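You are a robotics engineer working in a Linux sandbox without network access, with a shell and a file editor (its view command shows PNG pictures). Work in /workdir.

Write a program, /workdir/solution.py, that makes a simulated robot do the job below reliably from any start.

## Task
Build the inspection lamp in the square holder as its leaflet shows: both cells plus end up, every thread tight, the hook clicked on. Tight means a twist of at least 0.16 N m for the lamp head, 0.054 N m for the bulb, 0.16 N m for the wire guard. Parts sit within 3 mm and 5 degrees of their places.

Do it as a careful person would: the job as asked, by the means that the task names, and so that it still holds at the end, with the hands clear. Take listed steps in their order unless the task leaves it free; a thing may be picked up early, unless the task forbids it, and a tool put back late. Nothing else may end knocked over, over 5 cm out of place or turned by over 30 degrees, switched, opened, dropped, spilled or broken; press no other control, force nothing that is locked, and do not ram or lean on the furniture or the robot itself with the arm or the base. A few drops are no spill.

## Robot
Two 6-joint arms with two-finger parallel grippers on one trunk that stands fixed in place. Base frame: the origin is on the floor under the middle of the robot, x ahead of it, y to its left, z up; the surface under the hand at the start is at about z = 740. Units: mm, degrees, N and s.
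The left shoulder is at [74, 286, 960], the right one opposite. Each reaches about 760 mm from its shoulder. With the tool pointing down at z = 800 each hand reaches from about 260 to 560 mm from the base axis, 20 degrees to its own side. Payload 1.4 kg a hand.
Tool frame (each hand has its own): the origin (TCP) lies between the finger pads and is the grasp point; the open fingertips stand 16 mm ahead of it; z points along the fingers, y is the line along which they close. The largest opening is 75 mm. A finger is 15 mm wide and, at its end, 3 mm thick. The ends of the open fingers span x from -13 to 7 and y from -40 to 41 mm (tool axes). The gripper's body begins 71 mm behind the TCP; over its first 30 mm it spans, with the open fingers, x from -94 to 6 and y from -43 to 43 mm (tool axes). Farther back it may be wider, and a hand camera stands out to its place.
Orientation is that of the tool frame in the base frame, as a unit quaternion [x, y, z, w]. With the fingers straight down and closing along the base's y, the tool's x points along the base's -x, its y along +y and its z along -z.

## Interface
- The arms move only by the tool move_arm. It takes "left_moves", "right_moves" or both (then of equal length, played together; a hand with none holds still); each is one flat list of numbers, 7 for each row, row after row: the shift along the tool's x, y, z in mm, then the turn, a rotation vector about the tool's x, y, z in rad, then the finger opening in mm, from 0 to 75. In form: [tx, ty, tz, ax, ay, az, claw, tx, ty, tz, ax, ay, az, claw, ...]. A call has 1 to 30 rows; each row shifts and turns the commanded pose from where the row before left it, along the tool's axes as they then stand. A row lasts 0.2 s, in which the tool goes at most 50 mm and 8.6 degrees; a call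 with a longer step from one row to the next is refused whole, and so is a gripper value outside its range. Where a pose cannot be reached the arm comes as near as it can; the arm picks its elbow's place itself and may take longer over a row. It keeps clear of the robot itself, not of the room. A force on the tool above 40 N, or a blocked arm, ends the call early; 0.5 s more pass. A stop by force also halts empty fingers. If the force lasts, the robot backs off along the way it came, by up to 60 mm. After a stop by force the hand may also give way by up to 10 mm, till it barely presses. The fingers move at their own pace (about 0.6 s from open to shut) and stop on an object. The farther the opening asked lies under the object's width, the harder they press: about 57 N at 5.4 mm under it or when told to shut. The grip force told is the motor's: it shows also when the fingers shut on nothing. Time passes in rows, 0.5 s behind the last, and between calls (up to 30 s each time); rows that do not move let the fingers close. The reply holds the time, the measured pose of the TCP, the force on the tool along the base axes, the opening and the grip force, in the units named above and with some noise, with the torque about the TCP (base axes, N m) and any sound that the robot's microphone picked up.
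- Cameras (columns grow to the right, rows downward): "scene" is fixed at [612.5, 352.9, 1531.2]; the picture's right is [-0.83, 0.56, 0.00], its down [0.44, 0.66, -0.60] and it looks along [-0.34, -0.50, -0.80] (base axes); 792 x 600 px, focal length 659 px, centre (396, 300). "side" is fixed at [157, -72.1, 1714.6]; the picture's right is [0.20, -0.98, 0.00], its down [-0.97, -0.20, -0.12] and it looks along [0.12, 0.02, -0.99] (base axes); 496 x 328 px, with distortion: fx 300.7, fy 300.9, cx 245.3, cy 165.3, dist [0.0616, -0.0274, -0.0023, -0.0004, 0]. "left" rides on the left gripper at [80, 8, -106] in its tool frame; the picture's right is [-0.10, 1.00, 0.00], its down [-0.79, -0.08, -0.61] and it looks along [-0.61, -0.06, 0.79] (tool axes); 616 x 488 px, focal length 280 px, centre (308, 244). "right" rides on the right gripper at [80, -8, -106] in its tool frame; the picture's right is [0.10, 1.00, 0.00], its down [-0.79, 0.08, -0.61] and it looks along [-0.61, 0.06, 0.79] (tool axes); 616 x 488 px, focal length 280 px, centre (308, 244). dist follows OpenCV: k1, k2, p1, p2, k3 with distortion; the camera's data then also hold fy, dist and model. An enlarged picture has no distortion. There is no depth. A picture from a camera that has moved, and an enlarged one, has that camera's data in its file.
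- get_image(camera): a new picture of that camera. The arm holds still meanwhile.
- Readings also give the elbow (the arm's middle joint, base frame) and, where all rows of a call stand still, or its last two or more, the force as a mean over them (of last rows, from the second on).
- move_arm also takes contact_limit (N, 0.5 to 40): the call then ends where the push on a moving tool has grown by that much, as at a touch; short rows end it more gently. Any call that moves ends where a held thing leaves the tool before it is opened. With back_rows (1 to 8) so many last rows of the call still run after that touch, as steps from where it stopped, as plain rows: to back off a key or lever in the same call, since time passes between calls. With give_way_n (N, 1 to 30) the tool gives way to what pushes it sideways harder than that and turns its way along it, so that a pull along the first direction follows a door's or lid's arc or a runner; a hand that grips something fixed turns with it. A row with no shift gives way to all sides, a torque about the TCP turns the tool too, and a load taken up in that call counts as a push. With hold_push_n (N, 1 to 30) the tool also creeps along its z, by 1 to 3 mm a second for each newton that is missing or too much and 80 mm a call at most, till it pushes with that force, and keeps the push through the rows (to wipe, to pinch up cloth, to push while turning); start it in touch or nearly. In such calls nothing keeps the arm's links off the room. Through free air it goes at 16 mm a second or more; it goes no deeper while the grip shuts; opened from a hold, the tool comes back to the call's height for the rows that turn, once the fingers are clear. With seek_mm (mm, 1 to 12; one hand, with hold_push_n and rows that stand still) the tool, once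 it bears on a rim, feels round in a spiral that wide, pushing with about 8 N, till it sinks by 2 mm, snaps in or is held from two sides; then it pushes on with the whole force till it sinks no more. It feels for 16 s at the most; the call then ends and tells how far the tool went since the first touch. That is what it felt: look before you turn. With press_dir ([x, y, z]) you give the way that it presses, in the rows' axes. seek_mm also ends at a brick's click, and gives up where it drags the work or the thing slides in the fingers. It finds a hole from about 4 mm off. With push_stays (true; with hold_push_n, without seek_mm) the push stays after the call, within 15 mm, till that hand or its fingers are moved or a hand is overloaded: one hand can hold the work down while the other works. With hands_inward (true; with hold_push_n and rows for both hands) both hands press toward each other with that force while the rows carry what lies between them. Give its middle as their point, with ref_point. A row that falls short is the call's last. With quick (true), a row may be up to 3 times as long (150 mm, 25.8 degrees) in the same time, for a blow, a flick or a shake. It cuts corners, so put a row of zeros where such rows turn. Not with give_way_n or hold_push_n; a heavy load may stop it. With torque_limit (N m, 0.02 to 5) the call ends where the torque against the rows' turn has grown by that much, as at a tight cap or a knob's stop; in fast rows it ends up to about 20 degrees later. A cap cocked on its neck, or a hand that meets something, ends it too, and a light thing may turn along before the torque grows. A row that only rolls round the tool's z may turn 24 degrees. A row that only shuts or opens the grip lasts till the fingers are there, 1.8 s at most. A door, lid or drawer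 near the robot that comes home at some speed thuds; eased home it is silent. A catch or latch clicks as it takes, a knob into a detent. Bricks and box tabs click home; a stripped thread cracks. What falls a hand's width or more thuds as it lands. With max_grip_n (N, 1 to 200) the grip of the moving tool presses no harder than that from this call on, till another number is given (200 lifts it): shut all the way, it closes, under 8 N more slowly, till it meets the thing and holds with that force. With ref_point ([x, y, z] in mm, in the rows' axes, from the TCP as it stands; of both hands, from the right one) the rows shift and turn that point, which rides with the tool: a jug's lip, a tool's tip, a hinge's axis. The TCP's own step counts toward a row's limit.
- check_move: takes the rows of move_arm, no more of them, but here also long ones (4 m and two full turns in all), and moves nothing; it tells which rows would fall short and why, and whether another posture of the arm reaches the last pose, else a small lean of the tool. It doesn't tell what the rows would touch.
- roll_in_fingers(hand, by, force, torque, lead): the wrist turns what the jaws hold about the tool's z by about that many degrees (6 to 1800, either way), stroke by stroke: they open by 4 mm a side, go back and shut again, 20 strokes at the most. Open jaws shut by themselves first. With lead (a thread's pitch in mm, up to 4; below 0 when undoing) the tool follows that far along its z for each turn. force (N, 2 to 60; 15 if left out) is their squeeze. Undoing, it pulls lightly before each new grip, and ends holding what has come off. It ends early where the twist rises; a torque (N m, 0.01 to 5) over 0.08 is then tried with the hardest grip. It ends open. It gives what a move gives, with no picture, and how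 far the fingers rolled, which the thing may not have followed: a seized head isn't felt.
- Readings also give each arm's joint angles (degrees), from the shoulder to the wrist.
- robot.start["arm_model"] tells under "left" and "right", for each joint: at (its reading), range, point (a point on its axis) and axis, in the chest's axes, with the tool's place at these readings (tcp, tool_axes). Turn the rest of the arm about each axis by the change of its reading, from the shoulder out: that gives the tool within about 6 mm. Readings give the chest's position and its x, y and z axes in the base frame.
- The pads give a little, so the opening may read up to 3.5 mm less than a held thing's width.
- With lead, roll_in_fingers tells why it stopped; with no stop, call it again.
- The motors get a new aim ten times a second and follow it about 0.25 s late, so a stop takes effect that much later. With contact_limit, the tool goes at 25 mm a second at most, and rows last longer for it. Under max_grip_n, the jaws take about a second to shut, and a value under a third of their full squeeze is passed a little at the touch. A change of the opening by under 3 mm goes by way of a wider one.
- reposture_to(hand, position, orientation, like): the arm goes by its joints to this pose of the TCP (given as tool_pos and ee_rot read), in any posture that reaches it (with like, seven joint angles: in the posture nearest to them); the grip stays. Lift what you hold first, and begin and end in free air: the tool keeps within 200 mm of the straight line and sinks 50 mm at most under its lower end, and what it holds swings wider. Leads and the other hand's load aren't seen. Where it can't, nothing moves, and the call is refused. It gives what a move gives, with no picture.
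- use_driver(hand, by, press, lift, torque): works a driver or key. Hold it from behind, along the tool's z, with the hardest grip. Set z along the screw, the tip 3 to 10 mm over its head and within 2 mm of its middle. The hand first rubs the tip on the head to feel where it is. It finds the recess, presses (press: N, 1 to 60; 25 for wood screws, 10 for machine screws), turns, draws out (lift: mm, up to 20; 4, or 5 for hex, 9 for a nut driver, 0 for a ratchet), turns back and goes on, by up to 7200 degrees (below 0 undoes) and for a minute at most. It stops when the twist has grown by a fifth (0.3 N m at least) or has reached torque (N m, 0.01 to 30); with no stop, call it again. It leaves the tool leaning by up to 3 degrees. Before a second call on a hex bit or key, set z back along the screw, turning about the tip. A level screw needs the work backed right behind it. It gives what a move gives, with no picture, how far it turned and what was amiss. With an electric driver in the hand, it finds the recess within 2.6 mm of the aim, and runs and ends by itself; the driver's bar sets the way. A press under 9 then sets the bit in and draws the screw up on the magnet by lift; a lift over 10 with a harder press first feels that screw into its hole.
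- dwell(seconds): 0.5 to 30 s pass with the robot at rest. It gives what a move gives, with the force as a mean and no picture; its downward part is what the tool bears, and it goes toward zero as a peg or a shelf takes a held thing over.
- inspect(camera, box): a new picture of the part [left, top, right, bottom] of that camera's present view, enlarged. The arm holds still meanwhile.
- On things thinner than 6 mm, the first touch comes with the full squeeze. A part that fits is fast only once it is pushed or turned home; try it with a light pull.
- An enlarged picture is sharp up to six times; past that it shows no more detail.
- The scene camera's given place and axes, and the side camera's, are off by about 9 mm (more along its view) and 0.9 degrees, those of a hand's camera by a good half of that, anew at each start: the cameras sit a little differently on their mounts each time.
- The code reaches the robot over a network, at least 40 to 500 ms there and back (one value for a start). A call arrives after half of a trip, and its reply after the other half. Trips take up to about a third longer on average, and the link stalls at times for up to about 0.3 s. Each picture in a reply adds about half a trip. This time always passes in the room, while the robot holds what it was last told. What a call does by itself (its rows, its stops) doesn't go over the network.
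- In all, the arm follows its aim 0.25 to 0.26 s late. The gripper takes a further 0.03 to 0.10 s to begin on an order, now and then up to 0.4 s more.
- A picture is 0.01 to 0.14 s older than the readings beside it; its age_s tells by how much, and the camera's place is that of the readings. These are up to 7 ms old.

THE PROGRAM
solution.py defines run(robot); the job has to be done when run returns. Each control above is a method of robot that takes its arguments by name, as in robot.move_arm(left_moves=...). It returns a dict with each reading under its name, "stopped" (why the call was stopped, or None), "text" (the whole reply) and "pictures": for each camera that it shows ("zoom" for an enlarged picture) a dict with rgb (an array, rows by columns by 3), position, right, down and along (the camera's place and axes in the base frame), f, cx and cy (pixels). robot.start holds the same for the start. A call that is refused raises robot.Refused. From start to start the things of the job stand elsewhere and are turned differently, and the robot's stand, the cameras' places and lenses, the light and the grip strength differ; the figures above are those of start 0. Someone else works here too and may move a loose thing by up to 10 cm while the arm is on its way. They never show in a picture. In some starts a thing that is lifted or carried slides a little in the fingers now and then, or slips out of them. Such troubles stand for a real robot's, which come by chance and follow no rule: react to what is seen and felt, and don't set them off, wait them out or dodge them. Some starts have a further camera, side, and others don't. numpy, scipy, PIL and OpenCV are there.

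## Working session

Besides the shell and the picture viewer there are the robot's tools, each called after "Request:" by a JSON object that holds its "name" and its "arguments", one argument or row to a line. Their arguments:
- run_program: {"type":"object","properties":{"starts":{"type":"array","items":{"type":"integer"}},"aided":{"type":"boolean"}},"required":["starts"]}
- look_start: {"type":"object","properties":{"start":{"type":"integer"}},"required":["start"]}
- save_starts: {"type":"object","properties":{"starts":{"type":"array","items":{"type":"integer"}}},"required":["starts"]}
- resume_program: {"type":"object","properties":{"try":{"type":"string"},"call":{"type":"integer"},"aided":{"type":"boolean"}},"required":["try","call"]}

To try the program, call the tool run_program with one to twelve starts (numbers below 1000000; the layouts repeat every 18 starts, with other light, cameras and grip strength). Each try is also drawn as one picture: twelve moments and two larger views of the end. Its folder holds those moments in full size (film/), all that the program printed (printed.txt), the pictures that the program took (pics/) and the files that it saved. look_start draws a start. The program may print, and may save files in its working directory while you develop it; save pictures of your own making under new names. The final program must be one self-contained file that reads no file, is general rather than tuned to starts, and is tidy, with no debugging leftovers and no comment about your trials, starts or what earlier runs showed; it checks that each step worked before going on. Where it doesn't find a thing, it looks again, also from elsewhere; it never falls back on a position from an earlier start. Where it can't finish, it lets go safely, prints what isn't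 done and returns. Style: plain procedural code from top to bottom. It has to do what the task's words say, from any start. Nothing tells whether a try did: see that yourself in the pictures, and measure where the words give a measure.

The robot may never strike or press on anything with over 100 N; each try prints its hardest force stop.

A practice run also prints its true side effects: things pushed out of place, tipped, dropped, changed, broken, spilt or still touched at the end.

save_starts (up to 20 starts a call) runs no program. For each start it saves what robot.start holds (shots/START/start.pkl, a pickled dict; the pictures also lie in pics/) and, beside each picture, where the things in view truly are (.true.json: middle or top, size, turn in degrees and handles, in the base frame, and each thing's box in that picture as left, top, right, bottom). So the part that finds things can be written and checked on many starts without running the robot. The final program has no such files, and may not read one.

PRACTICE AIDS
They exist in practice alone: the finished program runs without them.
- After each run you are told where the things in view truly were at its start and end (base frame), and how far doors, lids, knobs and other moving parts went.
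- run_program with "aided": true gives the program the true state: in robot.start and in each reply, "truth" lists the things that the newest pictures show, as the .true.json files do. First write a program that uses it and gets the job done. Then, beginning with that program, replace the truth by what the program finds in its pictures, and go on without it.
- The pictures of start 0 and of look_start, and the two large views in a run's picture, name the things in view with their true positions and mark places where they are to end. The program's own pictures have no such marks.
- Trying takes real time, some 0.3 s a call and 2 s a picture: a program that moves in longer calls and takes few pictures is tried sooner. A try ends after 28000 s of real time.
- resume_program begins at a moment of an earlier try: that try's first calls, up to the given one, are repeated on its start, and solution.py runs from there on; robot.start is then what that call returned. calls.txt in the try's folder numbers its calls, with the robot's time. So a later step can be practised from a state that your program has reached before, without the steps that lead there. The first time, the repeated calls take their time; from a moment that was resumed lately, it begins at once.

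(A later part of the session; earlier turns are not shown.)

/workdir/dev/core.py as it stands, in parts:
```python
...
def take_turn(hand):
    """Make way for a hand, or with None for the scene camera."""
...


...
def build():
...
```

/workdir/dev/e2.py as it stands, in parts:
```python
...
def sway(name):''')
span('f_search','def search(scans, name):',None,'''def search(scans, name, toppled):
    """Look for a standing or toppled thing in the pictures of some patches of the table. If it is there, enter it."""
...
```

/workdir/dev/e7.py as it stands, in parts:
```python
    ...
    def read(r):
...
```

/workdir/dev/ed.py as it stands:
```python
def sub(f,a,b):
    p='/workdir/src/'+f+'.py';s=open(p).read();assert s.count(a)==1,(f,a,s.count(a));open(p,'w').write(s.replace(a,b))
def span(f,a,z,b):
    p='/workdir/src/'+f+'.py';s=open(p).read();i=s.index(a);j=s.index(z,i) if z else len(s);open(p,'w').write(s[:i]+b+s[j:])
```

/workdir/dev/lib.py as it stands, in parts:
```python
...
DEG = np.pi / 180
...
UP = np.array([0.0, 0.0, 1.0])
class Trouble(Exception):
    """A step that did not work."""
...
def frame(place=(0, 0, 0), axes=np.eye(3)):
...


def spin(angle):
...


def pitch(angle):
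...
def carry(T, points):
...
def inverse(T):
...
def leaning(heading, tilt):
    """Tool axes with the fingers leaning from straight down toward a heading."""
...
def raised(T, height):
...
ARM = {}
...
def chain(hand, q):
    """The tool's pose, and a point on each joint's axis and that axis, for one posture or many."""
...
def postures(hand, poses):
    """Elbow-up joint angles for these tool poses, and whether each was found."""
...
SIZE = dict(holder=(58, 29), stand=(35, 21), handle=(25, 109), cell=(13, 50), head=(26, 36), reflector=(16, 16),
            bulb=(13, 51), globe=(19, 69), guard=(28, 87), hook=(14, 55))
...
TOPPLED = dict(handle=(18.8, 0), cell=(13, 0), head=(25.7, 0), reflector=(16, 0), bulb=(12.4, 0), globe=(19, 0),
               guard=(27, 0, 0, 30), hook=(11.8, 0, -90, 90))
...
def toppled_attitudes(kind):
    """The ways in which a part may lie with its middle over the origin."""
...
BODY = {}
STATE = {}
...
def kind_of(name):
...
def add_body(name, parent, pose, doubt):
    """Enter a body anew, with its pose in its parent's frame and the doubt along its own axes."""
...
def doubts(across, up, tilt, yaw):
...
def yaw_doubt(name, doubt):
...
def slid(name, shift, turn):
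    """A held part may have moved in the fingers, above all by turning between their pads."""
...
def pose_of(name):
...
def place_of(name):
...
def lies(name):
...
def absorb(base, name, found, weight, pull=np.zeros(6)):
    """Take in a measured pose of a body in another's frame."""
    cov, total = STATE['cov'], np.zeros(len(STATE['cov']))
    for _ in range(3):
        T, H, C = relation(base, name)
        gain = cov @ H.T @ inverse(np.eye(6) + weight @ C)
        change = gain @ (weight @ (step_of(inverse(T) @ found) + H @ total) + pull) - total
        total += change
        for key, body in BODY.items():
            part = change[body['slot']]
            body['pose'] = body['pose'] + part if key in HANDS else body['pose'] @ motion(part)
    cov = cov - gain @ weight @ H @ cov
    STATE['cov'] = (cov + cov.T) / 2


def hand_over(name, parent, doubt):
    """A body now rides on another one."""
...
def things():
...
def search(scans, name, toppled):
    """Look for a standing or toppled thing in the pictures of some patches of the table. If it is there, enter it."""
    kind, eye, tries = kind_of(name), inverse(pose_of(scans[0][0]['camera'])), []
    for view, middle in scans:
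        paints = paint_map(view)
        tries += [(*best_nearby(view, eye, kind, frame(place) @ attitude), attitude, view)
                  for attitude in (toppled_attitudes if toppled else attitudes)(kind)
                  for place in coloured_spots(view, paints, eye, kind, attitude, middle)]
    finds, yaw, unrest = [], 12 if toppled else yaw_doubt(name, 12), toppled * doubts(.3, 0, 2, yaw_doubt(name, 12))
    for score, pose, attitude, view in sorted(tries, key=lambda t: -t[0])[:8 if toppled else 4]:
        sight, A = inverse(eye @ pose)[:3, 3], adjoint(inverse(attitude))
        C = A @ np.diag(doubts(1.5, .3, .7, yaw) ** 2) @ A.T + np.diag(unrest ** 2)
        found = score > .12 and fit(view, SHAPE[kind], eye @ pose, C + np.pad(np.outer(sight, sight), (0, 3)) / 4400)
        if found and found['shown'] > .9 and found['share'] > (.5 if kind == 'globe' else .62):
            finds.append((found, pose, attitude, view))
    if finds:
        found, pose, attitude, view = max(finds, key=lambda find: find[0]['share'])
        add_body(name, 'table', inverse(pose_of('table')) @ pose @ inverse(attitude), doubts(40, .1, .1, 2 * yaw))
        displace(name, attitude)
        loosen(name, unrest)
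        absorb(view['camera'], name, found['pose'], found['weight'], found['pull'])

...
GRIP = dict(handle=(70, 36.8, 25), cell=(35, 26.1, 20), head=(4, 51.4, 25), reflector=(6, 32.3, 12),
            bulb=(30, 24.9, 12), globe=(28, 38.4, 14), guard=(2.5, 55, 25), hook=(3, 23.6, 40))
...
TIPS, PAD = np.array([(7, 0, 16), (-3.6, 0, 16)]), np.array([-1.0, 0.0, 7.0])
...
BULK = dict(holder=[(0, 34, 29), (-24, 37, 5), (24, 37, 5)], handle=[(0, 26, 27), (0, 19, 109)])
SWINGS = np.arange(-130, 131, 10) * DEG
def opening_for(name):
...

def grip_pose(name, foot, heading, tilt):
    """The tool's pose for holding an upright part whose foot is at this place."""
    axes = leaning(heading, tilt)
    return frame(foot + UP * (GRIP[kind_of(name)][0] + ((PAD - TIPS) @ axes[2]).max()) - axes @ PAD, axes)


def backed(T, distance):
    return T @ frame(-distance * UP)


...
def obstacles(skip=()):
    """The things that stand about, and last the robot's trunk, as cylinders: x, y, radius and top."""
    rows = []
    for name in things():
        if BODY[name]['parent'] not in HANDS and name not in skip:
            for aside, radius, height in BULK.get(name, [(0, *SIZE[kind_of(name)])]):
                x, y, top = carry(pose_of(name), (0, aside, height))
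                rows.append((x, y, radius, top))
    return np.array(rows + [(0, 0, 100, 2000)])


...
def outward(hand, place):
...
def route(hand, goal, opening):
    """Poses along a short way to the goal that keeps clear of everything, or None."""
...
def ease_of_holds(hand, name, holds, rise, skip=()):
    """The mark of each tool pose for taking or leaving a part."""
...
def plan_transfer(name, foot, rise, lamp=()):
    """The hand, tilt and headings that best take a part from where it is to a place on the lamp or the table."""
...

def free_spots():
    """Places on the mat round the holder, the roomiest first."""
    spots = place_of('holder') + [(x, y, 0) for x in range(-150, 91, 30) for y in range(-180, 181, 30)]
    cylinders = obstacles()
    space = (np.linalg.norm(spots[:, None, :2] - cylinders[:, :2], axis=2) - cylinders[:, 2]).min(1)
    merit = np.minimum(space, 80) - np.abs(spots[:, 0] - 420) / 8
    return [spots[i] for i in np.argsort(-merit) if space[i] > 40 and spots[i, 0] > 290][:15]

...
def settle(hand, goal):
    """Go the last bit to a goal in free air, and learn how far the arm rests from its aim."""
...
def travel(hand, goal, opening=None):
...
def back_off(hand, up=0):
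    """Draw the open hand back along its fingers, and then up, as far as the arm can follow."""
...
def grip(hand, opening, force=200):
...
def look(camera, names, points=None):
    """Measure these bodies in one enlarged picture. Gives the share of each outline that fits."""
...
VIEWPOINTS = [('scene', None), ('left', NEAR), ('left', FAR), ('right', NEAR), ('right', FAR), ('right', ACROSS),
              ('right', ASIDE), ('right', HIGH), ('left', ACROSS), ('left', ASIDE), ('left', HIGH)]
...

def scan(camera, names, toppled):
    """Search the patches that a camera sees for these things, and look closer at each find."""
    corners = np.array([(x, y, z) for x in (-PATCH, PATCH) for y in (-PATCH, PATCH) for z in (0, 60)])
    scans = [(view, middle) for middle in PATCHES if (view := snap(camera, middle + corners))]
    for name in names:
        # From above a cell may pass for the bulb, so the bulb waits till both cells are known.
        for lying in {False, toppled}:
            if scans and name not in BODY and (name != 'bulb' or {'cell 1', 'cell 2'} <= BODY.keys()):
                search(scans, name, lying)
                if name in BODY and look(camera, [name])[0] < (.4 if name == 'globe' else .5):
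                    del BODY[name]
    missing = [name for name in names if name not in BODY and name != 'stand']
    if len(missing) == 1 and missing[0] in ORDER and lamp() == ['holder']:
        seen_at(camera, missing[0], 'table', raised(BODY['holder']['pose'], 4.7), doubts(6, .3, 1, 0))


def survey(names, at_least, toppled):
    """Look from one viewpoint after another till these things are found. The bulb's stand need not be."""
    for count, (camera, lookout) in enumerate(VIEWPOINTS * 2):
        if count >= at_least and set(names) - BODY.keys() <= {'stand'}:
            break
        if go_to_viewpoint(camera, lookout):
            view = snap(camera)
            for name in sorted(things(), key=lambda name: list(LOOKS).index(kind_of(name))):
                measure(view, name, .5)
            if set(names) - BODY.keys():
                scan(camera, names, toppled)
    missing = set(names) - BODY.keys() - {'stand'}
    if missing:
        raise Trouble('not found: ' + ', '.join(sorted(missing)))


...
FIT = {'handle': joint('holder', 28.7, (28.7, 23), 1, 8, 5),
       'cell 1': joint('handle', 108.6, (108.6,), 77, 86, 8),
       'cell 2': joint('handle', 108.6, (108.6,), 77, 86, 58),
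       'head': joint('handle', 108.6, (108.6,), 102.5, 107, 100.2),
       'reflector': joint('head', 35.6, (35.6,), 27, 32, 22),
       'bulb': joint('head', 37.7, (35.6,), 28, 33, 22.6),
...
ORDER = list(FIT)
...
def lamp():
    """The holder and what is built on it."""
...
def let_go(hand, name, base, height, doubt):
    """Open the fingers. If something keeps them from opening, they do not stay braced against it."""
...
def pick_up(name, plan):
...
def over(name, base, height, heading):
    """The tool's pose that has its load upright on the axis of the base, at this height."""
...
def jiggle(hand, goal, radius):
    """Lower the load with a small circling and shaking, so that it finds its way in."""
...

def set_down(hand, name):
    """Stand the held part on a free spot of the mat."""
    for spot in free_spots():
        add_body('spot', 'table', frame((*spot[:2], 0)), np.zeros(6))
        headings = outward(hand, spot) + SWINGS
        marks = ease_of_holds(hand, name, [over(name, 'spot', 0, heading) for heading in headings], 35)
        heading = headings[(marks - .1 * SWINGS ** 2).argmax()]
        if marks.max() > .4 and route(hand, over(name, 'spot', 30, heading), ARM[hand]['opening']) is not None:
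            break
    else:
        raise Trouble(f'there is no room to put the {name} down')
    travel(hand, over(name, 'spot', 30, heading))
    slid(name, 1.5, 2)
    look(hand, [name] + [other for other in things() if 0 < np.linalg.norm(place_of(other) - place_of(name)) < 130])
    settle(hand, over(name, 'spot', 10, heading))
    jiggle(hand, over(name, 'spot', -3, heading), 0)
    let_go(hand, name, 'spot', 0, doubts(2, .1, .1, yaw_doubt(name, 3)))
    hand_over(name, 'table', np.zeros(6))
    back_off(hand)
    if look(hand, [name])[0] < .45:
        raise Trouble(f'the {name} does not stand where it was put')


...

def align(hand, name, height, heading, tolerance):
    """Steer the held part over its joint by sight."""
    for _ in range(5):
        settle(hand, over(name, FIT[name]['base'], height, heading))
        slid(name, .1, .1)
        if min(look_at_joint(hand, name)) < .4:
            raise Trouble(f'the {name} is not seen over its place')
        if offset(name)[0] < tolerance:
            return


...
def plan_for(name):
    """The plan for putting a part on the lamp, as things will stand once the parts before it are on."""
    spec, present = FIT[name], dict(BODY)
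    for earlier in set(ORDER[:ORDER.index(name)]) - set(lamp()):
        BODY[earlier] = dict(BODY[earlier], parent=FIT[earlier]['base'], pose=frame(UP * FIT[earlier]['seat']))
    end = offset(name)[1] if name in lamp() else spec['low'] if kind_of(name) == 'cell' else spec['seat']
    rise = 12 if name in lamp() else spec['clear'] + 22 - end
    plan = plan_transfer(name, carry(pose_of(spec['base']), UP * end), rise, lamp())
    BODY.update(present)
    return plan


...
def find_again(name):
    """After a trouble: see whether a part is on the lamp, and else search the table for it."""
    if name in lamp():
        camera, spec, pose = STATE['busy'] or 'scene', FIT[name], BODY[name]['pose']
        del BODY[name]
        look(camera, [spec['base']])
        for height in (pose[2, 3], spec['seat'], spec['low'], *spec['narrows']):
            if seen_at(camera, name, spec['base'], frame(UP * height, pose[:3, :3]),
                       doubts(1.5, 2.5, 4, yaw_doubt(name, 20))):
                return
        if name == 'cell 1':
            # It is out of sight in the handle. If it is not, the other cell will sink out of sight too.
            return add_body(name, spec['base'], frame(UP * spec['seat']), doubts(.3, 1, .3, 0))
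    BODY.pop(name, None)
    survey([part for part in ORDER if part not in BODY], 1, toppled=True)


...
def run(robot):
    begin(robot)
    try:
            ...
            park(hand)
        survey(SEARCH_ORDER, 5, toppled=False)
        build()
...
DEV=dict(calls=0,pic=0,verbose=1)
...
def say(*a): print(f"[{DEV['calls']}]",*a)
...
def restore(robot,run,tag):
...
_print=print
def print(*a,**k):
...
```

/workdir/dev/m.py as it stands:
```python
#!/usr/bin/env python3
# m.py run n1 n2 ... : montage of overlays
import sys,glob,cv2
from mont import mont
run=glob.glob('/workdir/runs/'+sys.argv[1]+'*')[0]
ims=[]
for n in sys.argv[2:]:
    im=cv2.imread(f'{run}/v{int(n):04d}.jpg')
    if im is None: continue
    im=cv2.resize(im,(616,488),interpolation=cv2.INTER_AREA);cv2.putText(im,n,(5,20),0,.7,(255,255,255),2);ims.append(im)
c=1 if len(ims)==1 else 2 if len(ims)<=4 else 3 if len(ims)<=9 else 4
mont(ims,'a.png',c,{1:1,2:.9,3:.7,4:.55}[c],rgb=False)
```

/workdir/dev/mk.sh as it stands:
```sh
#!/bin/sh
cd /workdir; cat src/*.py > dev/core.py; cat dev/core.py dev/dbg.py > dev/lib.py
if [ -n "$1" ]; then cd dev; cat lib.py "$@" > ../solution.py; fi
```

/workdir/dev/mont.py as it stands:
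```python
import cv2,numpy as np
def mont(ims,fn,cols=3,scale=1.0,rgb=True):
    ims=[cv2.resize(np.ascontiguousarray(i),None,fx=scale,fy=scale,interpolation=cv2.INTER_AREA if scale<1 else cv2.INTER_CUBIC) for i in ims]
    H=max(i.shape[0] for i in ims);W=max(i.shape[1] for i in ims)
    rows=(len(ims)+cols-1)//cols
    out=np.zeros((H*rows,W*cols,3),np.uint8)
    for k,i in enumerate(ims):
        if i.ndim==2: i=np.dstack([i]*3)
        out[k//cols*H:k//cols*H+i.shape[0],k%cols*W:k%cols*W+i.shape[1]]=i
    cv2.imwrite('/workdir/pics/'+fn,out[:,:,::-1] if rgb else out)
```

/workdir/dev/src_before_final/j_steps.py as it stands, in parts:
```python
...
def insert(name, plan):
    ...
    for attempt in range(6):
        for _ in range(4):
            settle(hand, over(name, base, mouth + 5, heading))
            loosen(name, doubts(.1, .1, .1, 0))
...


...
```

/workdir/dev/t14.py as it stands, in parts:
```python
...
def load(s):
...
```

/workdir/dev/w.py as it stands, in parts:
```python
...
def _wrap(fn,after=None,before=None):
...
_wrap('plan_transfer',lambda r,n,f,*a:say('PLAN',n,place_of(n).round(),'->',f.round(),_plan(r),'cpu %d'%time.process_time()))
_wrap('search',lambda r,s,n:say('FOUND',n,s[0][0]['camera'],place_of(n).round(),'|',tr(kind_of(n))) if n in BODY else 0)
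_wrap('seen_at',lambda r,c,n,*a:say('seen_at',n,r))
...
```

```bash
cd /workdir/dev; export OMP_NUM_THREADS=1 OPENBLAS_NUM_THREADS=1; cat > e3.py <<'EOF'
from ed import *
sub('f_search',"found['share'] > (.5 if kind == 'globe' else .62):","found['share'] > (.7 if toppled else .5 if kind == 'globe' else .62):")
sub('i_find','def survey(names, at_least, toppled):\n    """Look from one viewpoint after another till these things are found. The bulb\'s stand need not be."""',
 'def survey(names, at_least):\n    """Look from one viewpoint after another till these things are found, in a second round also on their sides."""')
sub('i_find','scan(camera, names, toppled)\n    missing = set','scan(camera, names, count >= len(VIEWPOINTS))\n    missing = set')
sub('j_steps',', 1, toppled=True)',', 1)')
sub('j_steps',', 5, toppled=False)',', 5)')
sub('i_find','for lying in {False, toppled}:','for lying in {False, toppled and name in ORDER}:')
span('g_plan','def grip_pose(','def backed(','''def grip_pose(name, foot, heading, tilt):
    """The tool's pose for holding a part whose foot is at this place."""
    axes, along = leaning(heading, tilt), pose_of(name)[:3, 2] if lies(name) else UP
    return frame(foot + along * (GRIP[kind_of(name)][0] + ((PAD - TIPS) @ axes[2]).max()) - axes @ PAD, axes)


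''')
sub('g_plan','''            for aside, radius, height in BULK.get(name, [(0, *SIZE[kind_of(name)])]):
                x, y, top = carry(pose_of(name), (0, aside, height))
                rows.append((x, y, radius, top))
''','''            for aside, radius, height in BULK.get(name, [(0, *SIZE[kind_of(name)])]):
                for part in (0, .5, 1) if lies(name) else (1,):
                    x, y, top = carry(pose_of(name), (0, aside, part * height))
                    rows.append((x, y, radius, top + radius * lies(name)))
''')
sub('g_plan','''def free_spots():''','''def plan_righting(name):
    """A grip on a toppled part, as far from the side of its top as can be, so that it can be stood up."""
    x, y = pose_of(name)[:2, 2]
    for tilt in np.arange(45, -31, -5) * DEG:
        plans = [dict(hand=hand, pick=np.arctan2(-way * y, -way * x), tilt=way * tilt)
                 for hand in HANDS for way in (1, -1)]
        holds = [grip_pose(name, place_of(name), plan['pick'], plan['tilt']) for plan in plans]
        marks = np.array([ease_of_holds(plan['hand'], name, [hold], 35)[0] for plan, hold in zip(plans, holds)])
        for k in np.argsort(-marks):
            if marks[k] > .1 and route(plans[k]['hand'], backed(holds[k], 60), opening_for(name)) is not None:
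                return plans[k]
    return None


def free_spots():''')
span('j_steps','def set_down(','def align(','''def over_spot(name, height, heading, lean):
    """The tool's pose that has its load over the spot, leaning toward the heading."""
    pivot = frame(place_of('spot'), spin(heading))
    tipped = pivot @ frame(UP * (height + GRIP[kind_of(name)][1] / 2 * abs(np.sin(lean))), pitch(lean))
    return tipped @ inverse(pivot) @ over(name, 'spot', 0, heading)


def find_spot(hand, name):
    """Choose a free spot for the held part, and the heading and lean with which it is left there. It stands if the
    hand can lean enough; else it is laid down with its top toward the robot, which gives a better grip next time."""
    for lean in np.array([0, -8, 8, -16, 16, -90, 90]) * DEG:
        for spot in free_spots():
            add_body('spot', 'table', frame((*spot[:2], 0)), np.zeros(6))
            headings = outward(hand, spot) + SWINGS
            marks = ease_of_holds(hand, name, [over_spot(name, 0, heading, lean) for heading in headings], 35)
            merit = marks - (2 * np.sin(lean) * np.cos(SWINGS) if abs(lean) > 1 else .1 * SWINGS ** 2)
            heading = headings[np.where(marks > .4, merit, -9).argmax()]
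            if marks.max() > .4 and route(hand, over_spot(name, 30, heading, lean), ARM[hand]['opening']) is not None:
                return heading, lean
    raise Trouble(f'there is no room to put the {name} down')


def set_down(hand, name):
    """Stand the held part on a free spot of the mat."""
    heading, lean = find_spot(hand, name)
    travel(hand, over_spot(name, 30, heading, lean))
    slid(name, 1.5, 2)
    look(hand, [name] + [other for other in things() if 0 < np.linalg.norm(place_of(other) - place_of(name)) < 130])
    settle(hand, over_spot(name, 10, heading, lean))
    jiggle(hand, over_spot(name, -3, heading, lean), 0)
    if lies(name):
        grip(hand, opening_for(name))
        hand_over(name, 'table', doubts(2, 2, 3, yaw_doubt(name, 12)))
    else:
        let_go(hand, name, 'spot', 0, doubts(2, .1, .1, yaw_doubt(name, 3)))
        hand_over(name, 'table', np.zeros(6))
    back_off(hand)
    if look(hand, [name])[0] < .4:
        raise Trouble(f'the {name} is not where it was put')


def move_aside(name):
    """Stand a part where it is not in the way and is easier to get at. Tells whether that could be done."""
    transfers = (plan_transfer(name, spot, 35) for spot in free_spots()[:4])
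    plan = plan_righting(name) if lies(name) else next(filter(None, transfers), None)
    if plan:
        STATE['moving'] = name
        STATE['failed'].append((name, plan['hand'], plan['tilt']))
        pick_up(name, plan)
        set_down(plan['hand'], name)
        STATE['moving'] = None
    return plan is not None


''')
sub('j_steps','''    spec, present = FIT[name], dict(BODY)
''','''    if lies(name):
        return None
    spec, present = FIT[name], dict(BODY)
''')
sub('j_steps','''    for _ in range(3):
        plan = plan_for(name)''','''    for _ in range(4):
        plan = plan_for(name)''')
EOF
python3 e3.py; cat >> w.py <<'EOF'
_wrap('plan_righting',lambda r,n:say('RIGHT',n,place_of(n).round(),r and (r['hand'],round(r['pick']/DEG),round(r['tilt']/DEG))))
_wrap('find_spot',lambda r,h,n:say('SPOT',n,place_of('spot').round(),(np.array(r)/DEG).round()))
EOF
./mk.sh w.py; cat > t34.py <<'EOF'
from lib import *
from collections import Counter
W=sys.stdout.write
rng=np.random.default_rng(int(sys.argv[1]));import glob
cks=[sorted(glob.glob(d+'/ck_*.pkl'),key=lambda f:int(f.split('_')[-1][:-4])) for d in sorted(glob.glob('/workdir/runs/025*'))]
cks=[c for c in cks if len(c)>=9];res=Counter()
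for it in range(int(sys.argv[2])):
    c=cks[rng.integers(len(cks))];name=rng.choice(['handle','cell 1','cell 2','guard','bulb','hook','globe'])
    for f in c:
        b,a,s,_=pickle.load(open(f,'rb'));BODY.clear();BODY.update(b);ARM.update(a);STATE.update(s)
        if all(n in lamp() for n in ORDER[:ORDER.index(name)]): break
    for h in HANDS:
        side=np.sign(ARM[h]['points'][0,1]);ARM[h]['aim']=frame((290, side * 450, 980), leaning(side * 30 * DEG, 10 * DEG))
    p0=place_of(name);del BODY[name]
    for _ in range(99):
        p=p0+np.r_[rng.normal(0,40,2),0];att=toppled_attitudes(kind_of(name));A=att[rng.integers(len(att))];cy=obstacles()
        pts=carry(frame(p)@A,[(0,0,z) for z in np.linspace(0,SIZE[kind_of(name)][1],5)])
        if (np.linalg.norm(pts[:,None,:2]-cy[:,:2],axis=2)-cy[:,2]).min()>TOPPLED[kind_of(name)][0]: break
    add_body(name,'table',inverse(pose_of('table'))@frame(p)@A,np.zeros(6));out=[];t0=time.time()
    for step in range(3):
        plan=plan_righting(name)
        if not plan: out.append('nogrip');break
        h=plan['hand'];hold=grip_pose(name,place_of(name),plan['pick'],plan['tilt'])
        BODY[name].update(parent=h,pose=inverse(hold)@pose_of(name));home=ARM[h]['aim']
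        ARM[h]['aim']=chain(h,postures(h,raised(hold,35))[0]-BODY[h]['pose'].reshape(2,6).sum(0))[0];ARM[h]['opening']=GRIP[kind_of(name)][1]
        try: hd,lean=find_spot(h,name)
        except Trouble: out.append('nospot');break
        out.append('%s%d>%d'%(h[0],round(plan['tilt']/DEG),round(lean/DEG)))
        BODY[name].update(parent='table',pose=inverse(pose_of('table'))@over_spot(name,0,hd,lean)@BODY[name]['pose']);ARM[h]['aim']=home
        if abs(lean)<1: break
    W(f'{name} {p[:2].round()} {np.arctan2(A[1,2],A[0,2])/DEG:.0f} {out} {time.time()-t0:.0f}s\n')
EOF
(python3 t34.py 1 18 > /tmp/a.txt 2>&1 &) ; python3 t34.py 2 18; sleep 20; cat /tmp/a.txt
```

```text
cell 1 [345. 208.] 150 ['l25>-16'] 1s
cell 2 [559. 164.] -150 ['l25>-16'] 1s
handle [522.  61.] 105 ['l45>0'] 0s
cell 1 [502.  75.] -30 ['l10>90', 'l25>-16'] 2s
globe [ 357. -152.] -120 ['r45>-8'] 1s
cell 2 [539. 137.] -45 ['l10>90', 'l35>-8'] 2s
globe [422. 205.] 105 ['l45>0'] 0s
bulb [294. -64.] -30 ['r-20>16'] 1s
guard [ 577. -143.] -45 ['r0>-90', 'l35>-16'] 3s
bulb [375. -10.] -90 ['r45>-8'] 2s
guard [ 563. -207.] -60 ['r15>-90', 'r45>-8'] 2s
bulb [411. 186.] 30 ['l-20>16'] 1s
bulb [314. -88.] 120 ['nogrip'] 0s
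handle [476. 204.] -165 ['nogrip'] 0s
cell 1 [575. 151.] -45 ['l20>90', 'l10>-90', 'l15>-90'] 4s
globe [ 507. -123.] -90 ['r45>0'] 0s
cell 2 [377.  72.] -75 ['nogrip'] 0s
guard [ 628. -214.] 150 ['r35>-16'] 1s
guard [597. -89.] -75 ['nogrip'] 0s
cell 1 [356. 265.] 105 ['l45>0'] 0s
cell 2 [477. 337.] -60 ['l-15>90', 'l45>0'] 2s
hook [ 407. -172.] 45 ['nogrip'] 0s
cell 1 [484.  67.] 165 ['nogrip'] 0s
handle [597.  32.] -150 ['l40>0'] 0s
guard [ 435. -236.] 150 ['r45>-8'] 0s
hook [ 311. -199.] -60 ['r-35>16'] 1s
hook [243. -63.] -15 ['r-25>90', 'r45>-8'] 1s
handle [ 640. -126.] 45 ['nogrip'] 0s
hook [ 386. -112.] 120 ['nogrip'] 0s
guard [ 433. -270.] 15 ['r-20>90', 'l45>-16'] 2s
globe [475. -24.] 0 ['nogrip'] 0s
hook [364. 154.] -120 ['l45>-16'] 1s
hook [ 273. -186.] -75 ['r45>-16'] 1s
guard [ 517. -216.] -165 ['r45>-8'] 1s
globe [ 433. -219.] 15 ['r-10>90', 'r45>0'] 2s
cell 1 [463. 191.] -90 ['l-10>90', 'l45>0'] 2s
```

```bash
cd /workdir/dev; ls ../runs/026_start13/ck_* ../runs/026_start1/ck_* | tr '\n' ' '; cat > q12.py <<'EOF'
def run(robot):
    restore(robot,RUN,TAG)
    try:
        try:
            survey([p for p in ORDER if p not in BODY],1)
            build();print('The lamp is built.')
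        except _T as t: print('The end',t)
        take_turn(None)
    except BaseException:
        print(traceback.format_exc());_print(traceback.format_exc()[-600:])
    L=open('log.txt').read().split('\n')
    _print('; '.join(l.split('TROUBLE')[1].split('|')[0].strip() for l in L if 'TROUBLE' in l)[:600],'||',[l for l in L if l.startswith('The ')],'t',DEV.get('t'))
EOF
echo "RUN,TAG='026_start13','239'" > r.py; ./mk.sh w.py r.py q12.py
```

```text
../runs/026_start1/ck_114.pkl ../runs/026_start1/ck_129.pkl ../runs/026_start1/ck_144.pkl ../runs/026_start1/ck_159.pkl ../runs/026_start1/ck_176.pkl ../runs/026_start1/ck_191.pkl ../runs/026_start1/ck_232.pkl ../runs/026_start1/ck_67.pkl ../runs/026_start1/ck_82.pkl ../runs/026_start1/ck_97.pkl ../runs/026_start13/ck_117.pkl ../runs/026_start13/ck_134.pkl ../runs/026_start13/ck_153.pkl ../runs/026_start13/ck_168.pkl ../runs/026_start13/ck_183.pkl ../runs/026_start13/ck_198.pkl ../runs/026_start13/ck_239.pkl ../runs/026_start13/ck_67.pkl ../runs/026_start13/ck_82.pkl ../runs/026_start13/ck_97.pkl 
```

Request:
{"name": "resume_program", "arguments": {
  "try": "026_start13",
  "call": 239,
  "aided": true
}}

```text
start 13: the program ran to its end; ended at 378 s after 7 calls; force stops 0; side effects: none; picture: runs/027_start13/film.png
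truly, at the start (base frame, mm): lamp handle middle [408.0, -4.0, 794.0], turned -57.0 degrees; dry cell middle [544.0, 126.0, 765.0], turned -53.0 degrees; dry cell middle [404.0, 196.0, 765.0], turned -116.0 degrees; reflector middle [558.0, 60.0, 748.0], turned 101.0 degrees; lamp globe middle [339.0, -104.0, 774.0], turned 177.0 degrees; lamp head middle [258.0, 15.0, 758.0], turned -97.0 degrees; bulb middle [312.0, 257.0, 765.0], turned -23.0 degrees; wire guard middle [505.0, -114.0, 783.0], turned -75.0 degrees; swivel hook middle [260.0, -69.0, 767.0], turned 115.0 degrees; red scrap tray middle [315.0, 450.0, 752.0], turned -87.0 degrees; yellow banana plug middle [491.0, -279.0, 747.0], turned 90.0 degrees; yellow patch lead middle [345.0, -357.0, 743.0]; black thumb nut middle [415.0, 569.0, 876.0], turned -90.0 degrees; stripped gear middle [465.0, 465.0, 754.0], turned -90.0 degrees; gearbox cover middle [415.0, 630.0, 858.0], turned -90.0 degrees
truly, at the end (base frame, mm): lamp handle middle [319.0, -62.0, 759.0], turned -57.0 degrees; dry cell middle [468.0, 169.0, 753.0], turned -115.0 degrees; dry cell middle [400.0, 207.0, 753.0], turned -137.0 degrees; reflector middle [545.0, 62.0, 748.0], turned 102.0 degrees; lamp globe middle [324.0, -116.0, 774.0], turned 177.0 degrees; lamp head middle [251.0, 24.0, 758.0], turned -98.0 degrees; bulb middle [309.0, 240.0, 765.0], turned -23.0 degrees; wire guard middle [415.0, -195.0, 767.0], turned 75.0 degrees; swivel hook middle [248.0, -61.0, 767.0], turned 115.0 degrees; black thumb nut middle [415.0, 569.0, 876.0], turned -90.0 degrees; red scrap tray middle [315.0, 450.0, 752.0], turned -87.0 degrees; gearbox cover middle [415.0, 630.0, 858.0], turned -90.0 degrees; yellow patch lead middle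 [345.0, -357.0, 743.0]; stripped gear middle [465.0, 465.0, 754.0], turned -90.0 degrees; yellow banana plug middle [491.0, -435.0, 747.0], turned 90.0 degrees; blue banana plug middle [491.0, -482.0, 747.0], turned 90.0 degrees
Traceback (most recent call last):
  File "solution.py", line 1651, in run
    survey([p for p in ORDER if p not in BODY],1)
    ~~~~~~^^^^^^^^^^^^^^^^^^^^^^^^^^^^^^^^^^^^^^^
  File "solution.py", line 1109, in survey
    scan(camera, names, count >= len(VIEWPOINTS))
    ~~~~^^^^^^^^^^^^^^^^^^^^^^^^^^^^^^^^^^^^^^^^^
  File "solution.py", line 1091, in scan
    search(scans, name, lying)
    ~~~~~~^^^^^^^^^^^^^^^^^^^^
  File "solution.py", line 1618, in g
    if after: after(r,*a,**k)
              ~~~~~^^^^^^^^^^
TypeError: <lambda>() takes 3 positional arguments but 4 were given

 || [] t None
```

```bash
cd /workdir/dev; sed -i "s/_wrap('search',lambda r,s,n:say('FOUND',n,/_wrap('search',lambda r,s,n,l:say('FOUND',n,'LYING'*l,/" w.py; ./mk.sh w.py r.py q12.py
```

```text
(no output)
```

Request:
{"name": "resume_program", "arguments": {
  "try": "026_start13",
  "call": 239,
  "aided": true
}}

```text
start 13: the program ran to its end; ended at 1810 s after 1261 calls; force stops 0; side effects: none; picture: runs/028_start13/film.png
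truly, at the start (base frame, mm): lamp handle middle [408.0, -4.0, 794.0], turned -57.0 degrees; dry cell middle [544.0, 126.0, 765.0], turned -53.0 degrees; dry cell middle [404.0, 196.0, 765.0], turned -116.0 degrees; reflector middle [558.0, 60.0, 748.0], turned 101.0 degrees; lamp globe middle [339.0, -104.0, 774.0], turned 177.0 degrees; lamp head middle [258.0, 15.0, 758.0], turned -97.0 degrees; bulb middle [312.0, 257.0, 765.0], turned -23.0 degrees; wire guard middle [505.0, -114.0, 783.0], turned -75.0 degrees; swivel hook middle [260.0, -69.0, 767.0], turned 115.0 degrees; red scrap tray middle [315.0, 450.0, 752.0], turned -87.0 degrees; yellow banana plug middle [491.0, -279.0, 747.0], turned 90.0 degrees; yellow patch lead middle [345.0, -357.0, 743.0]; black thumb nut middle [415.0, 569.0, 876.0], turned -90.0 degrees; stripped gear middle [465.0, 465.0, 754.0], turned -90.0 degrees; gearbox cover middle [415.0, 630.0, 858.0], turned -90.0 degrees
truly, at the end (base frame, mm): lamp handle middle [473.0, 273.0, 794.0], turned 17.0 degrees; dry cell middle [468.0, 169.0, 753.0], turned -115.0 degrees; dry cell middle [410.0, -73.0, 753.0], turned -71.0 degrees; reflector middle [545.0, 62.0, 748.0], turned 102.0 degrees; lamp globe middle [479.0, -59.0, 774.0], turned -154.0 degrees; lamp head middle [251.0, 24.0, 758.0], turned -98.0 degrees; bulb middle [309.0, 240.0, 765.0], turned -23.0 degrees; wire guard middle [415.0, -195.0, 767.0], turned 75.0 degrees; swivel hook middle [248.0, -61.0, 767.0], turned 115.0 degrees; black thumb nut middle [415.0, 569.0, 876.0], turned -90.0 degrees; red scrap tray middle [315.0, 450.0, 752.0], turned -87.0 degrees; gearbox cover middle [415.0, 630.0, 858.0], turned -90.0 degrees; yellow patch lead middle [345.0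, -357.0, 743.0]; stripped gear middle [465.0, 465.0, 754.0], turned -90.0 degrees; yellow banana plug middle [491.0, -435.0, 747.0], turned 90.0 degrees; blue banana plug middle [491.0, -482.0, 747.0], turned 90.0 degrees
the cell 1 is not where it was; the cell 1 is not where it was; the cell 1 is not where it was; the cell 1 is not where it was; the cell 1 is not where it was; the cell 1 is not where it was; the cell 1 is not where it was; the cell 1 is not where it was; the cell 1 is not where it was; the cell 1 is not where it was; not done: handle, cell 1, cell 2, head, reflector, bulb, globe, guard, hook || ['The end not done: handle, cell 1, cell 2, head, reflector, bulb, globe, guard, hook'] t 1809.9
```

```bash
cd /workdir/dev; grep -v "see scene\|viewpoint\|>> park" ../runs/028_start13/log.txt | awk '/PART handle/{p=1} p||/FOUND/' | cut -c1-175 | head -120
```

```text
[246] FOUND head  camera scene [240.  22. 740.] | head[251.0, 24.0] z740.0 t0 y-98.0
[247] FOUND hook  camera scene [235. -61. 740.] | hook[248.0, -61.0] z740.0 t0 y115.0
[256] FOUND reflector  camera left [535.  59. 740.] | reflector[545.0, 62.0] z740.0 t0 y102.0
[274] FOUND globe  camera right [ 311. -118.  740.] | globe[324.0, -116.0] z740.0 t0 y177.0
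[340] FOUND cell 1 LYING camera scene [373. 223. 753.] | cell[468.0, 169.0] z735.0 t90 y-115.0 cell[400.0, 207.0] z736.0 t90 y-137.0
[341] FOUND cell 2 LYING camera scene [480. 154. 753.] | cell[468.0, 169.0] z735.0 t90 y-115.0 cell[400.0, 207.0] z736.0 t90 y-137.0
[342] FOUND bulb  camera scene [299. 239. 740.] | bulb[309.0, 240.0] z740.0 t0 y-23.0
[368] FOUND handle LYING camera right [352. -35. 759.] | handle[319.0, -62.0] z739.0 t90 y-57.0
[369] FOUND guard LYING camera right [ 441. -211.  768.] | guard[415.0, -195.0] z731.0 t91 y75.0
[370] PART handle t 532.4
[370] CHECKPOINT 370
[370] >> move_aside ['handle'] t 532.4
[370] RIGHT handle [351. -36. 759.] None
[370] >> move_aside ['globe'] t 532.4
[370] PLAN globe [ 309. -119.  740.] -> [463. -63. 741.] left tilt 15 pick -69 put -42 swing -42..-42 cpu 103
[370] >> pick_up ['globe'] t 532.4
[373]    see left globe 0.67 moved [-2.1 -1.6  4.7 -0.5  0.4 -0. ]
[375]    see left globe 0.78 moved [-0.7 -0.2  0.8  0.   0.  -0. ]
[377]    see left globe 0.83 moved [ 0.1  0.1 -0.2 -0.   0.1  0. ]
[378] gripped 37.4 13.2
[380]    see left globe 0.93 moved [ 0.2  0.  -0.   0.1 -0.1  0. ]
[380] >> set_down ['left', 'globe'] t 573.8
[380] SPOT globe [463. -64. 741.] [-42.   0.]
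[382]    see left globe 0.94 moved [-0.  -0.  -0.   0.1  0.  -0. ]
[382]    see left handle 0.83 moved [ 1.2  1.4 -1.2 -0.5 -0.1 -0. ]
[384] jiggle r 0 globe at [225.82 -84.65  -0.35] tilt [ 0. -0.] sd [1.7 [-8.5, 5.3, -0.2]
[387]    see left globe 0.61 moved [ 1.1 -0.4 -1.4  0.2 -0.4  0. ]
[387] >> move_aside ['handle'] t 590.2
[387] RIGHT handle [351. -37. 759.] ('left', 32, 5)
[387] >> pick_up ['handle'] t 590.2
[389]    see left handle 0.83 moved [-1.3  1.   3.5  0.6 -0.5 -0. ]
[391]    see left handle 0.85 moved [ 1.2 -1.3 -0.5 -0.2 -0.3 -0.3]
[393]    see left handle 0.84 moved [ 0.3 -0.4  1.6  0.2 -0.1 -0.1]
[394] gripped 36.7 20.8
[396]    see left handle 0.83 moved [ 0.1 -0.1 -0.8  0.1 -0.1 -0. ]
[396] >> set_down ['left', 'handle'] t 606.9
[396] SPOT handle [464. 266. 741.] [105. -16.]
[399]    see left handle 0.86 moved [ 3.7 -0.1 -0.3 -0.1 -2.5  0.6]
[399]    see left cell 1 0.90 moved [ 3.2 -2.6 -2.3 -0.   0.8 -0.5]
[399]    see left cell 2 0.83 moved [-0.  -0.4 -0.2 -0.1 -0.1  0.3]
[401] jiggle r 0 handle at [ 58.84 181.04   5.47] tilt [  4.2 -15.1] sd  [0.4, 0.4, 0.4]
[404]    see left handle 0.86 moved [-2.3  0.1 -0.1  0.1  0.6 -0.8]
[404] PLAN handle [463. 267. 741.] -> [404.  86. 746.] left tilt 25 pick -14 put -31 swing -31..-31 cpu 109
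[404] >> move_aside ['cell 1'] t 632.0
[404] RIGHT cell 1 [373. 222. 754.] ('left', -48, 20)
[404] >> pick_up ['cell 1'] t 632.0
[407]    see left cell 1 0.92 moved [ 1.  -0.3  1.1  0.3 -0.1  0. ]
[409]    see left cell 1 0.89 moved [-0.2 -0.3  0.3 -0.1 -0.1 -0. ]
[411]    see left cell 1 0.90 moved [-0.2  0.  -0.5  0.   0.1  0. ]
[413]    see left cell 1 0.90 moved [-0.1  0.9 -0.5 -0.3  0.   0. ]
[414] gripped 25.2 16.3
[416]    see left cell 1 0.84 moved [ 0.5  0.   0.6  1.6 -0.4  0. ]
[416] >> set_down ['left', 'cell 1'] t 659.0
[416] SPOT cell 1 [374. -94. 741.] [19. 90.]
[418]    see left cell 1 0.92 moved [ 0.1 -0.   0.   0.  -0.   0. ]
[418]    see left stand 0.92 moved [ 1.5 -0.3  1.2 -0.1 -0.3 -0. ]
[418]    see left globe 0.56 moved [-0.3 -0.6  0.7 -0.1 -0.  -0. ]
[420] jiggle r 0 cell 1 at [ 324.28 -183.29   13.12] tilt [-2.6 57.2] sd [2.0, -2.1, -1.3]
[423]    see left cell 1 0.92 moved [ 0.1  8.9 -0.8  0.   0.2  0.7]
[423] >> move_aside ['cell 1'] t 678.9
[423] RIGHT cell 1 [372. -90. 755.] ('left', -162, 10)
[423] >> pick_up ['cell 1'] t 678.9
[426]    see left cell 1 0.74 moved [ 1.   2.8  2.5 -0.1  0.4  0.2]
[428]    see left cell 1 0.44 moved [ 0.1 -0.3 -2.9  0.1  0.1  0.2]
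[428] TROUBLE the cell 1 is not where it was | cell[468.0, 169.0] z735.0 t90 y-115.0 cell[410.0, -73.0] z736.0 t90 y-71.0
handle: the cell 1 is not where it was
[428] >> empty_hand ['left'] t 693.3
[430] >> find_again ['cell 1'] t 696.9
[440] seen_at cell 1 False
[442]    see left holder 0.78 moved [ 0.3 -4.3 -0.5 -0.3 -0.  -0.4]
[442]    see left handle 0.81 moved [-0.6  1.6  1.1  0.1  0.2  0. ]
[442]    see left head 0.82 moved [ 0.1 -0.2  0.1 -0.   0.1  0.1]
[442]    see left stand 0.95 moved [-0.  -0.   0.2 -0.1  0.   0. ]
[442]    see left guard 0.73 moved [-0.3  0.9  0.   0.1  0.1 -0.1]
[442]    see left cell 2 0.85 moved [-0.  -0.   0.1  0.  -0.   0. ]
[442]    see left hook 0.88 moved [ 0.   0.   0.1  0.  -0.   0. ]
[442]    see left globe 0.47 moved [ 0.  0.  0.  0. -0. -0.]
[442]    see left bulb 0.92 moved [-0.1  0.1  0.1  0.   0.   0. ]
[442]    see left reflector 0.74 moved [ 0.  -0.   0.1 -0.  -0.   0. ]
[449]    see left cell 1 0.16 moved [ 0.  0.  0.  0.  0. -0.]
[449] seen_at cell 1 False
[451]    see left holder 0.88 moved [ 2.6  0.5  0.1 -0.  -0.2  0.3]
[451]    see left handle 0.82 moved [-0.4 -0.4  0.4  0.  -0.   0.1]
[451]    see left head 0.00 moved [ 0.  0.  0. -0. -0.  0.]
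[451]    see left stand 0.00 moved [-0.  0.  0. -0. -0. -0.]
[451]    see left guard 0.74 moved [ 0.1  0.4  0.2 -0.1 -0.  -0.1]
[451]    see left cell 2 0.83 moved [-0.1 -0.1  0.1  0.  -0.  -0. ]
[451]    see left hook 0.00 moved [ 0. -0.  0. -0. -0. -0.]
[451]    see left globe 0.44 moved [ 0.  0.  0.  0.  0. -0.]
[451]    see left bulb 0.00 moved [-0.  0.  0.  0.  0. -0.]
[451]    see left reflector 0.74 moved [ 0.  -0.1  0.1 -0.  -0.  -0. ]
[458]    see left cell 1 0.08 moved [ 0. -0.  0.  0.  0.  0.]
[458] seen_at cell 1 False
[461]    see right holder 0.77 moved [ 0.4 -0.7  2.4  0.2 -0.  -0.2]
[461]    see right handle 0.77 moved [-0.  -0.4  0.8  0.   0.1  0. ]
[461]    see right head 0.90 moved [ 0.4  0.8 -0.4  0.   0.1 -0. ]
[461]    see right stand 0.96 moved [-0.  -0.2  0.2 -0.   0.   0. ]
[461]    see right guard 0.77 moved [-0.4  0.2  0.2  0.   0.  -0. ]
[461]    see right cell 2 0.77 moved [-0. -0.  0. -0.  0. -0.]
[461]    see right hook 0.84 moved [-0.1 -0.   0.   0.  -0.   0. ]
[461]    see right globe 0.69 moved [-0.9  0.3 -0.1  0.   0.  -0. ]
[461]    see right bulb 0.00 moved [ 0.  0.  0.  0. -0.  0.]
[461]    see right reflector 0.58 moved [-0.   0.1  0.  -0.  -0.  -0. ]
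[468]    see right cell 1 0.11 moved [-0. -0.  0.  0. -0.  0.]
[468] seen_at cell 1 False
[470]    see right holder 0.84 moved [ 2.5 -1.3  0.6 -0.  -0.2 -0.2]
[470]    see right handle 0.86 moved [-0. -0.  0.  0.  0.  0.]
[470]    see right head 0.00 moved [ 0.  0.  0. -0.  0. -0.]
[470]    see right stand 0.00 moved [-0.  0.  0.  0.  0.  0.]
[470]    see right guard 0.80 moved [-0.2 -0.4  0.2 -0.  -0.  -0. ]
[470]    see right cell 2 0.87 moved [-0. -0.  0. -0.  0. -0.]
[470]    see right hook 0.00 moved [ 0. -0.  0. -0.  0.  0.]
[470]    see right globe 0.60 moved [ 0.2 -0.2 -0.   0.  -0.   0. ]
[470]    see right bulb 0.00 moved [-0.  0.  0.  0. -0.  0.]
[470]    see right reflector 0.63 moved [-0.   0.1  0.1 -0.  -0.   0. ]
[477]    see right cell 1 0.14 moved [-0. -0. -0. -0.  0. -0.]
[477] seen_at cell 1 False
[479]    see right holder 0.74 moved [-2.3 -0.8 -1.6 -0.2  0.2  0.2]
[479]    see right handle 0.79 moved [-0.4 -0.3 -0.2  0.  -0.1  0.1]
[479]    see right head 0.77 moved [-0.   0.4 -0.   0.   0.1 -0. ]
```

```bash
cd /workdir/dev; grep -n -B9 "TROUBLE" ../runs/028_start13/log.txt | grep -v "see scene" | sed -n '10,42p' | cut -c1-150; python3 m.py 028_start13 423 426 428 $(grep "TROUBLE" ../runs/028_start13/log.txt | sed -n 2p | sed 's/\[\([0-9]*\).*/\1/')
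```

```text
185:[428] TROUBLE the cell 1 is not where it was | cell[468.0, 169.0] z735.0 t90 y-115.0 cell[410.0, -73.0] z736.0 t90 y-71.0
--
349-[541] PART handle t 794.8
350-[541] CHECKPOINT 541
351-[541] PLAN handle [465. 268. 741.] -> [403.  85. 746.] left tilt 25 pick -14 put -32 swing -32..-32 cpu 149
352-[541] >> move_aside ['cell 1'] t 794.8
353-[541] RIGHT cell 1 [373. -87. 753.] ('left', -162, 10)
354-[541] >> pick_up ['cell 1'] t 794.8
355-[544]    see left cell 1 0.72 moved [-3.7  0.5  0.9 -0.7  0.2 -0.1]
356-[546]    see left cell 1 0.49 moved [-0.1  0.5 -2.9  0.2  0.1  0.2]
357-[548]    see left cell 1 0.36 moved [ 0.  0.  0. -0.  0. -0.]
358:[548] TROUBLE the cell 1 is not where it was | cell[468.0, 169.0] z735.0 t90 y-115.0 cell[410.0, -73.0] z736.0 t90 y-71.0
--
522-[661] PART handle t 923.8
523-[661] CHECKPOINT 661
524-[661] PLAN handle [465. 268. 741.] -> [403.  86. 746.] left tilt 25 pick -14 put -32 swing -32..-32 cpu 186
525-[661] >> move_aside ['cell 1'] t 923.8
526-[661] RIGHT cell 1 [373. -87. 753.] ('left', -162, 10)
527-[661] >> pick_up ['cell 1'] t 923.8
528-[664]    see left cell 1 0.70 moved [-3.7  0.1  1.  -0.7  0.1 -0.2]
529-[666]    see left cell 1 0.41 moved [ 0.   0.5 -3.5  0.2  0.2  0.3]
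530:[666] TROUBLE the cell 1 is not where it was | cell[468.0, 169.0] z735.0 t90 y-115.0 cell[410.0, -73.0] z736.0 t90 y-71.0
--
694-[779] PART handle t 1044.6
695-[779] CHECKPOINT 779
696-[779] PLAN handle [465. 268. 741.] -> [403.  86. 746.] left tilt 25 pick -14 put -32 swing -32..-32 cpu 218
697-[779] >> move_aside ['cell 1'] t 1044.6
698-[779] RIGHT cell 1 [373. -87. 753.] ('left', -162, 10)
699-[779] >> pick_up ['cell 1'] t 1044.6
700-[782]    see left cell 1 0.72 moved [-3.6  0.8  0.6 -0.6  0.3 -0.1]
701-[784]    see left cell 1 0.38 moved [ 0.  0.  0.  0. -0.  0.]
702:[784] TROUBLE the cell 1 is not where it was | cell[468.0, 169.0] z735.0 t90 y-115.0 cell[410.0, -73.0] z736.0 t90 y-71.0
--
```

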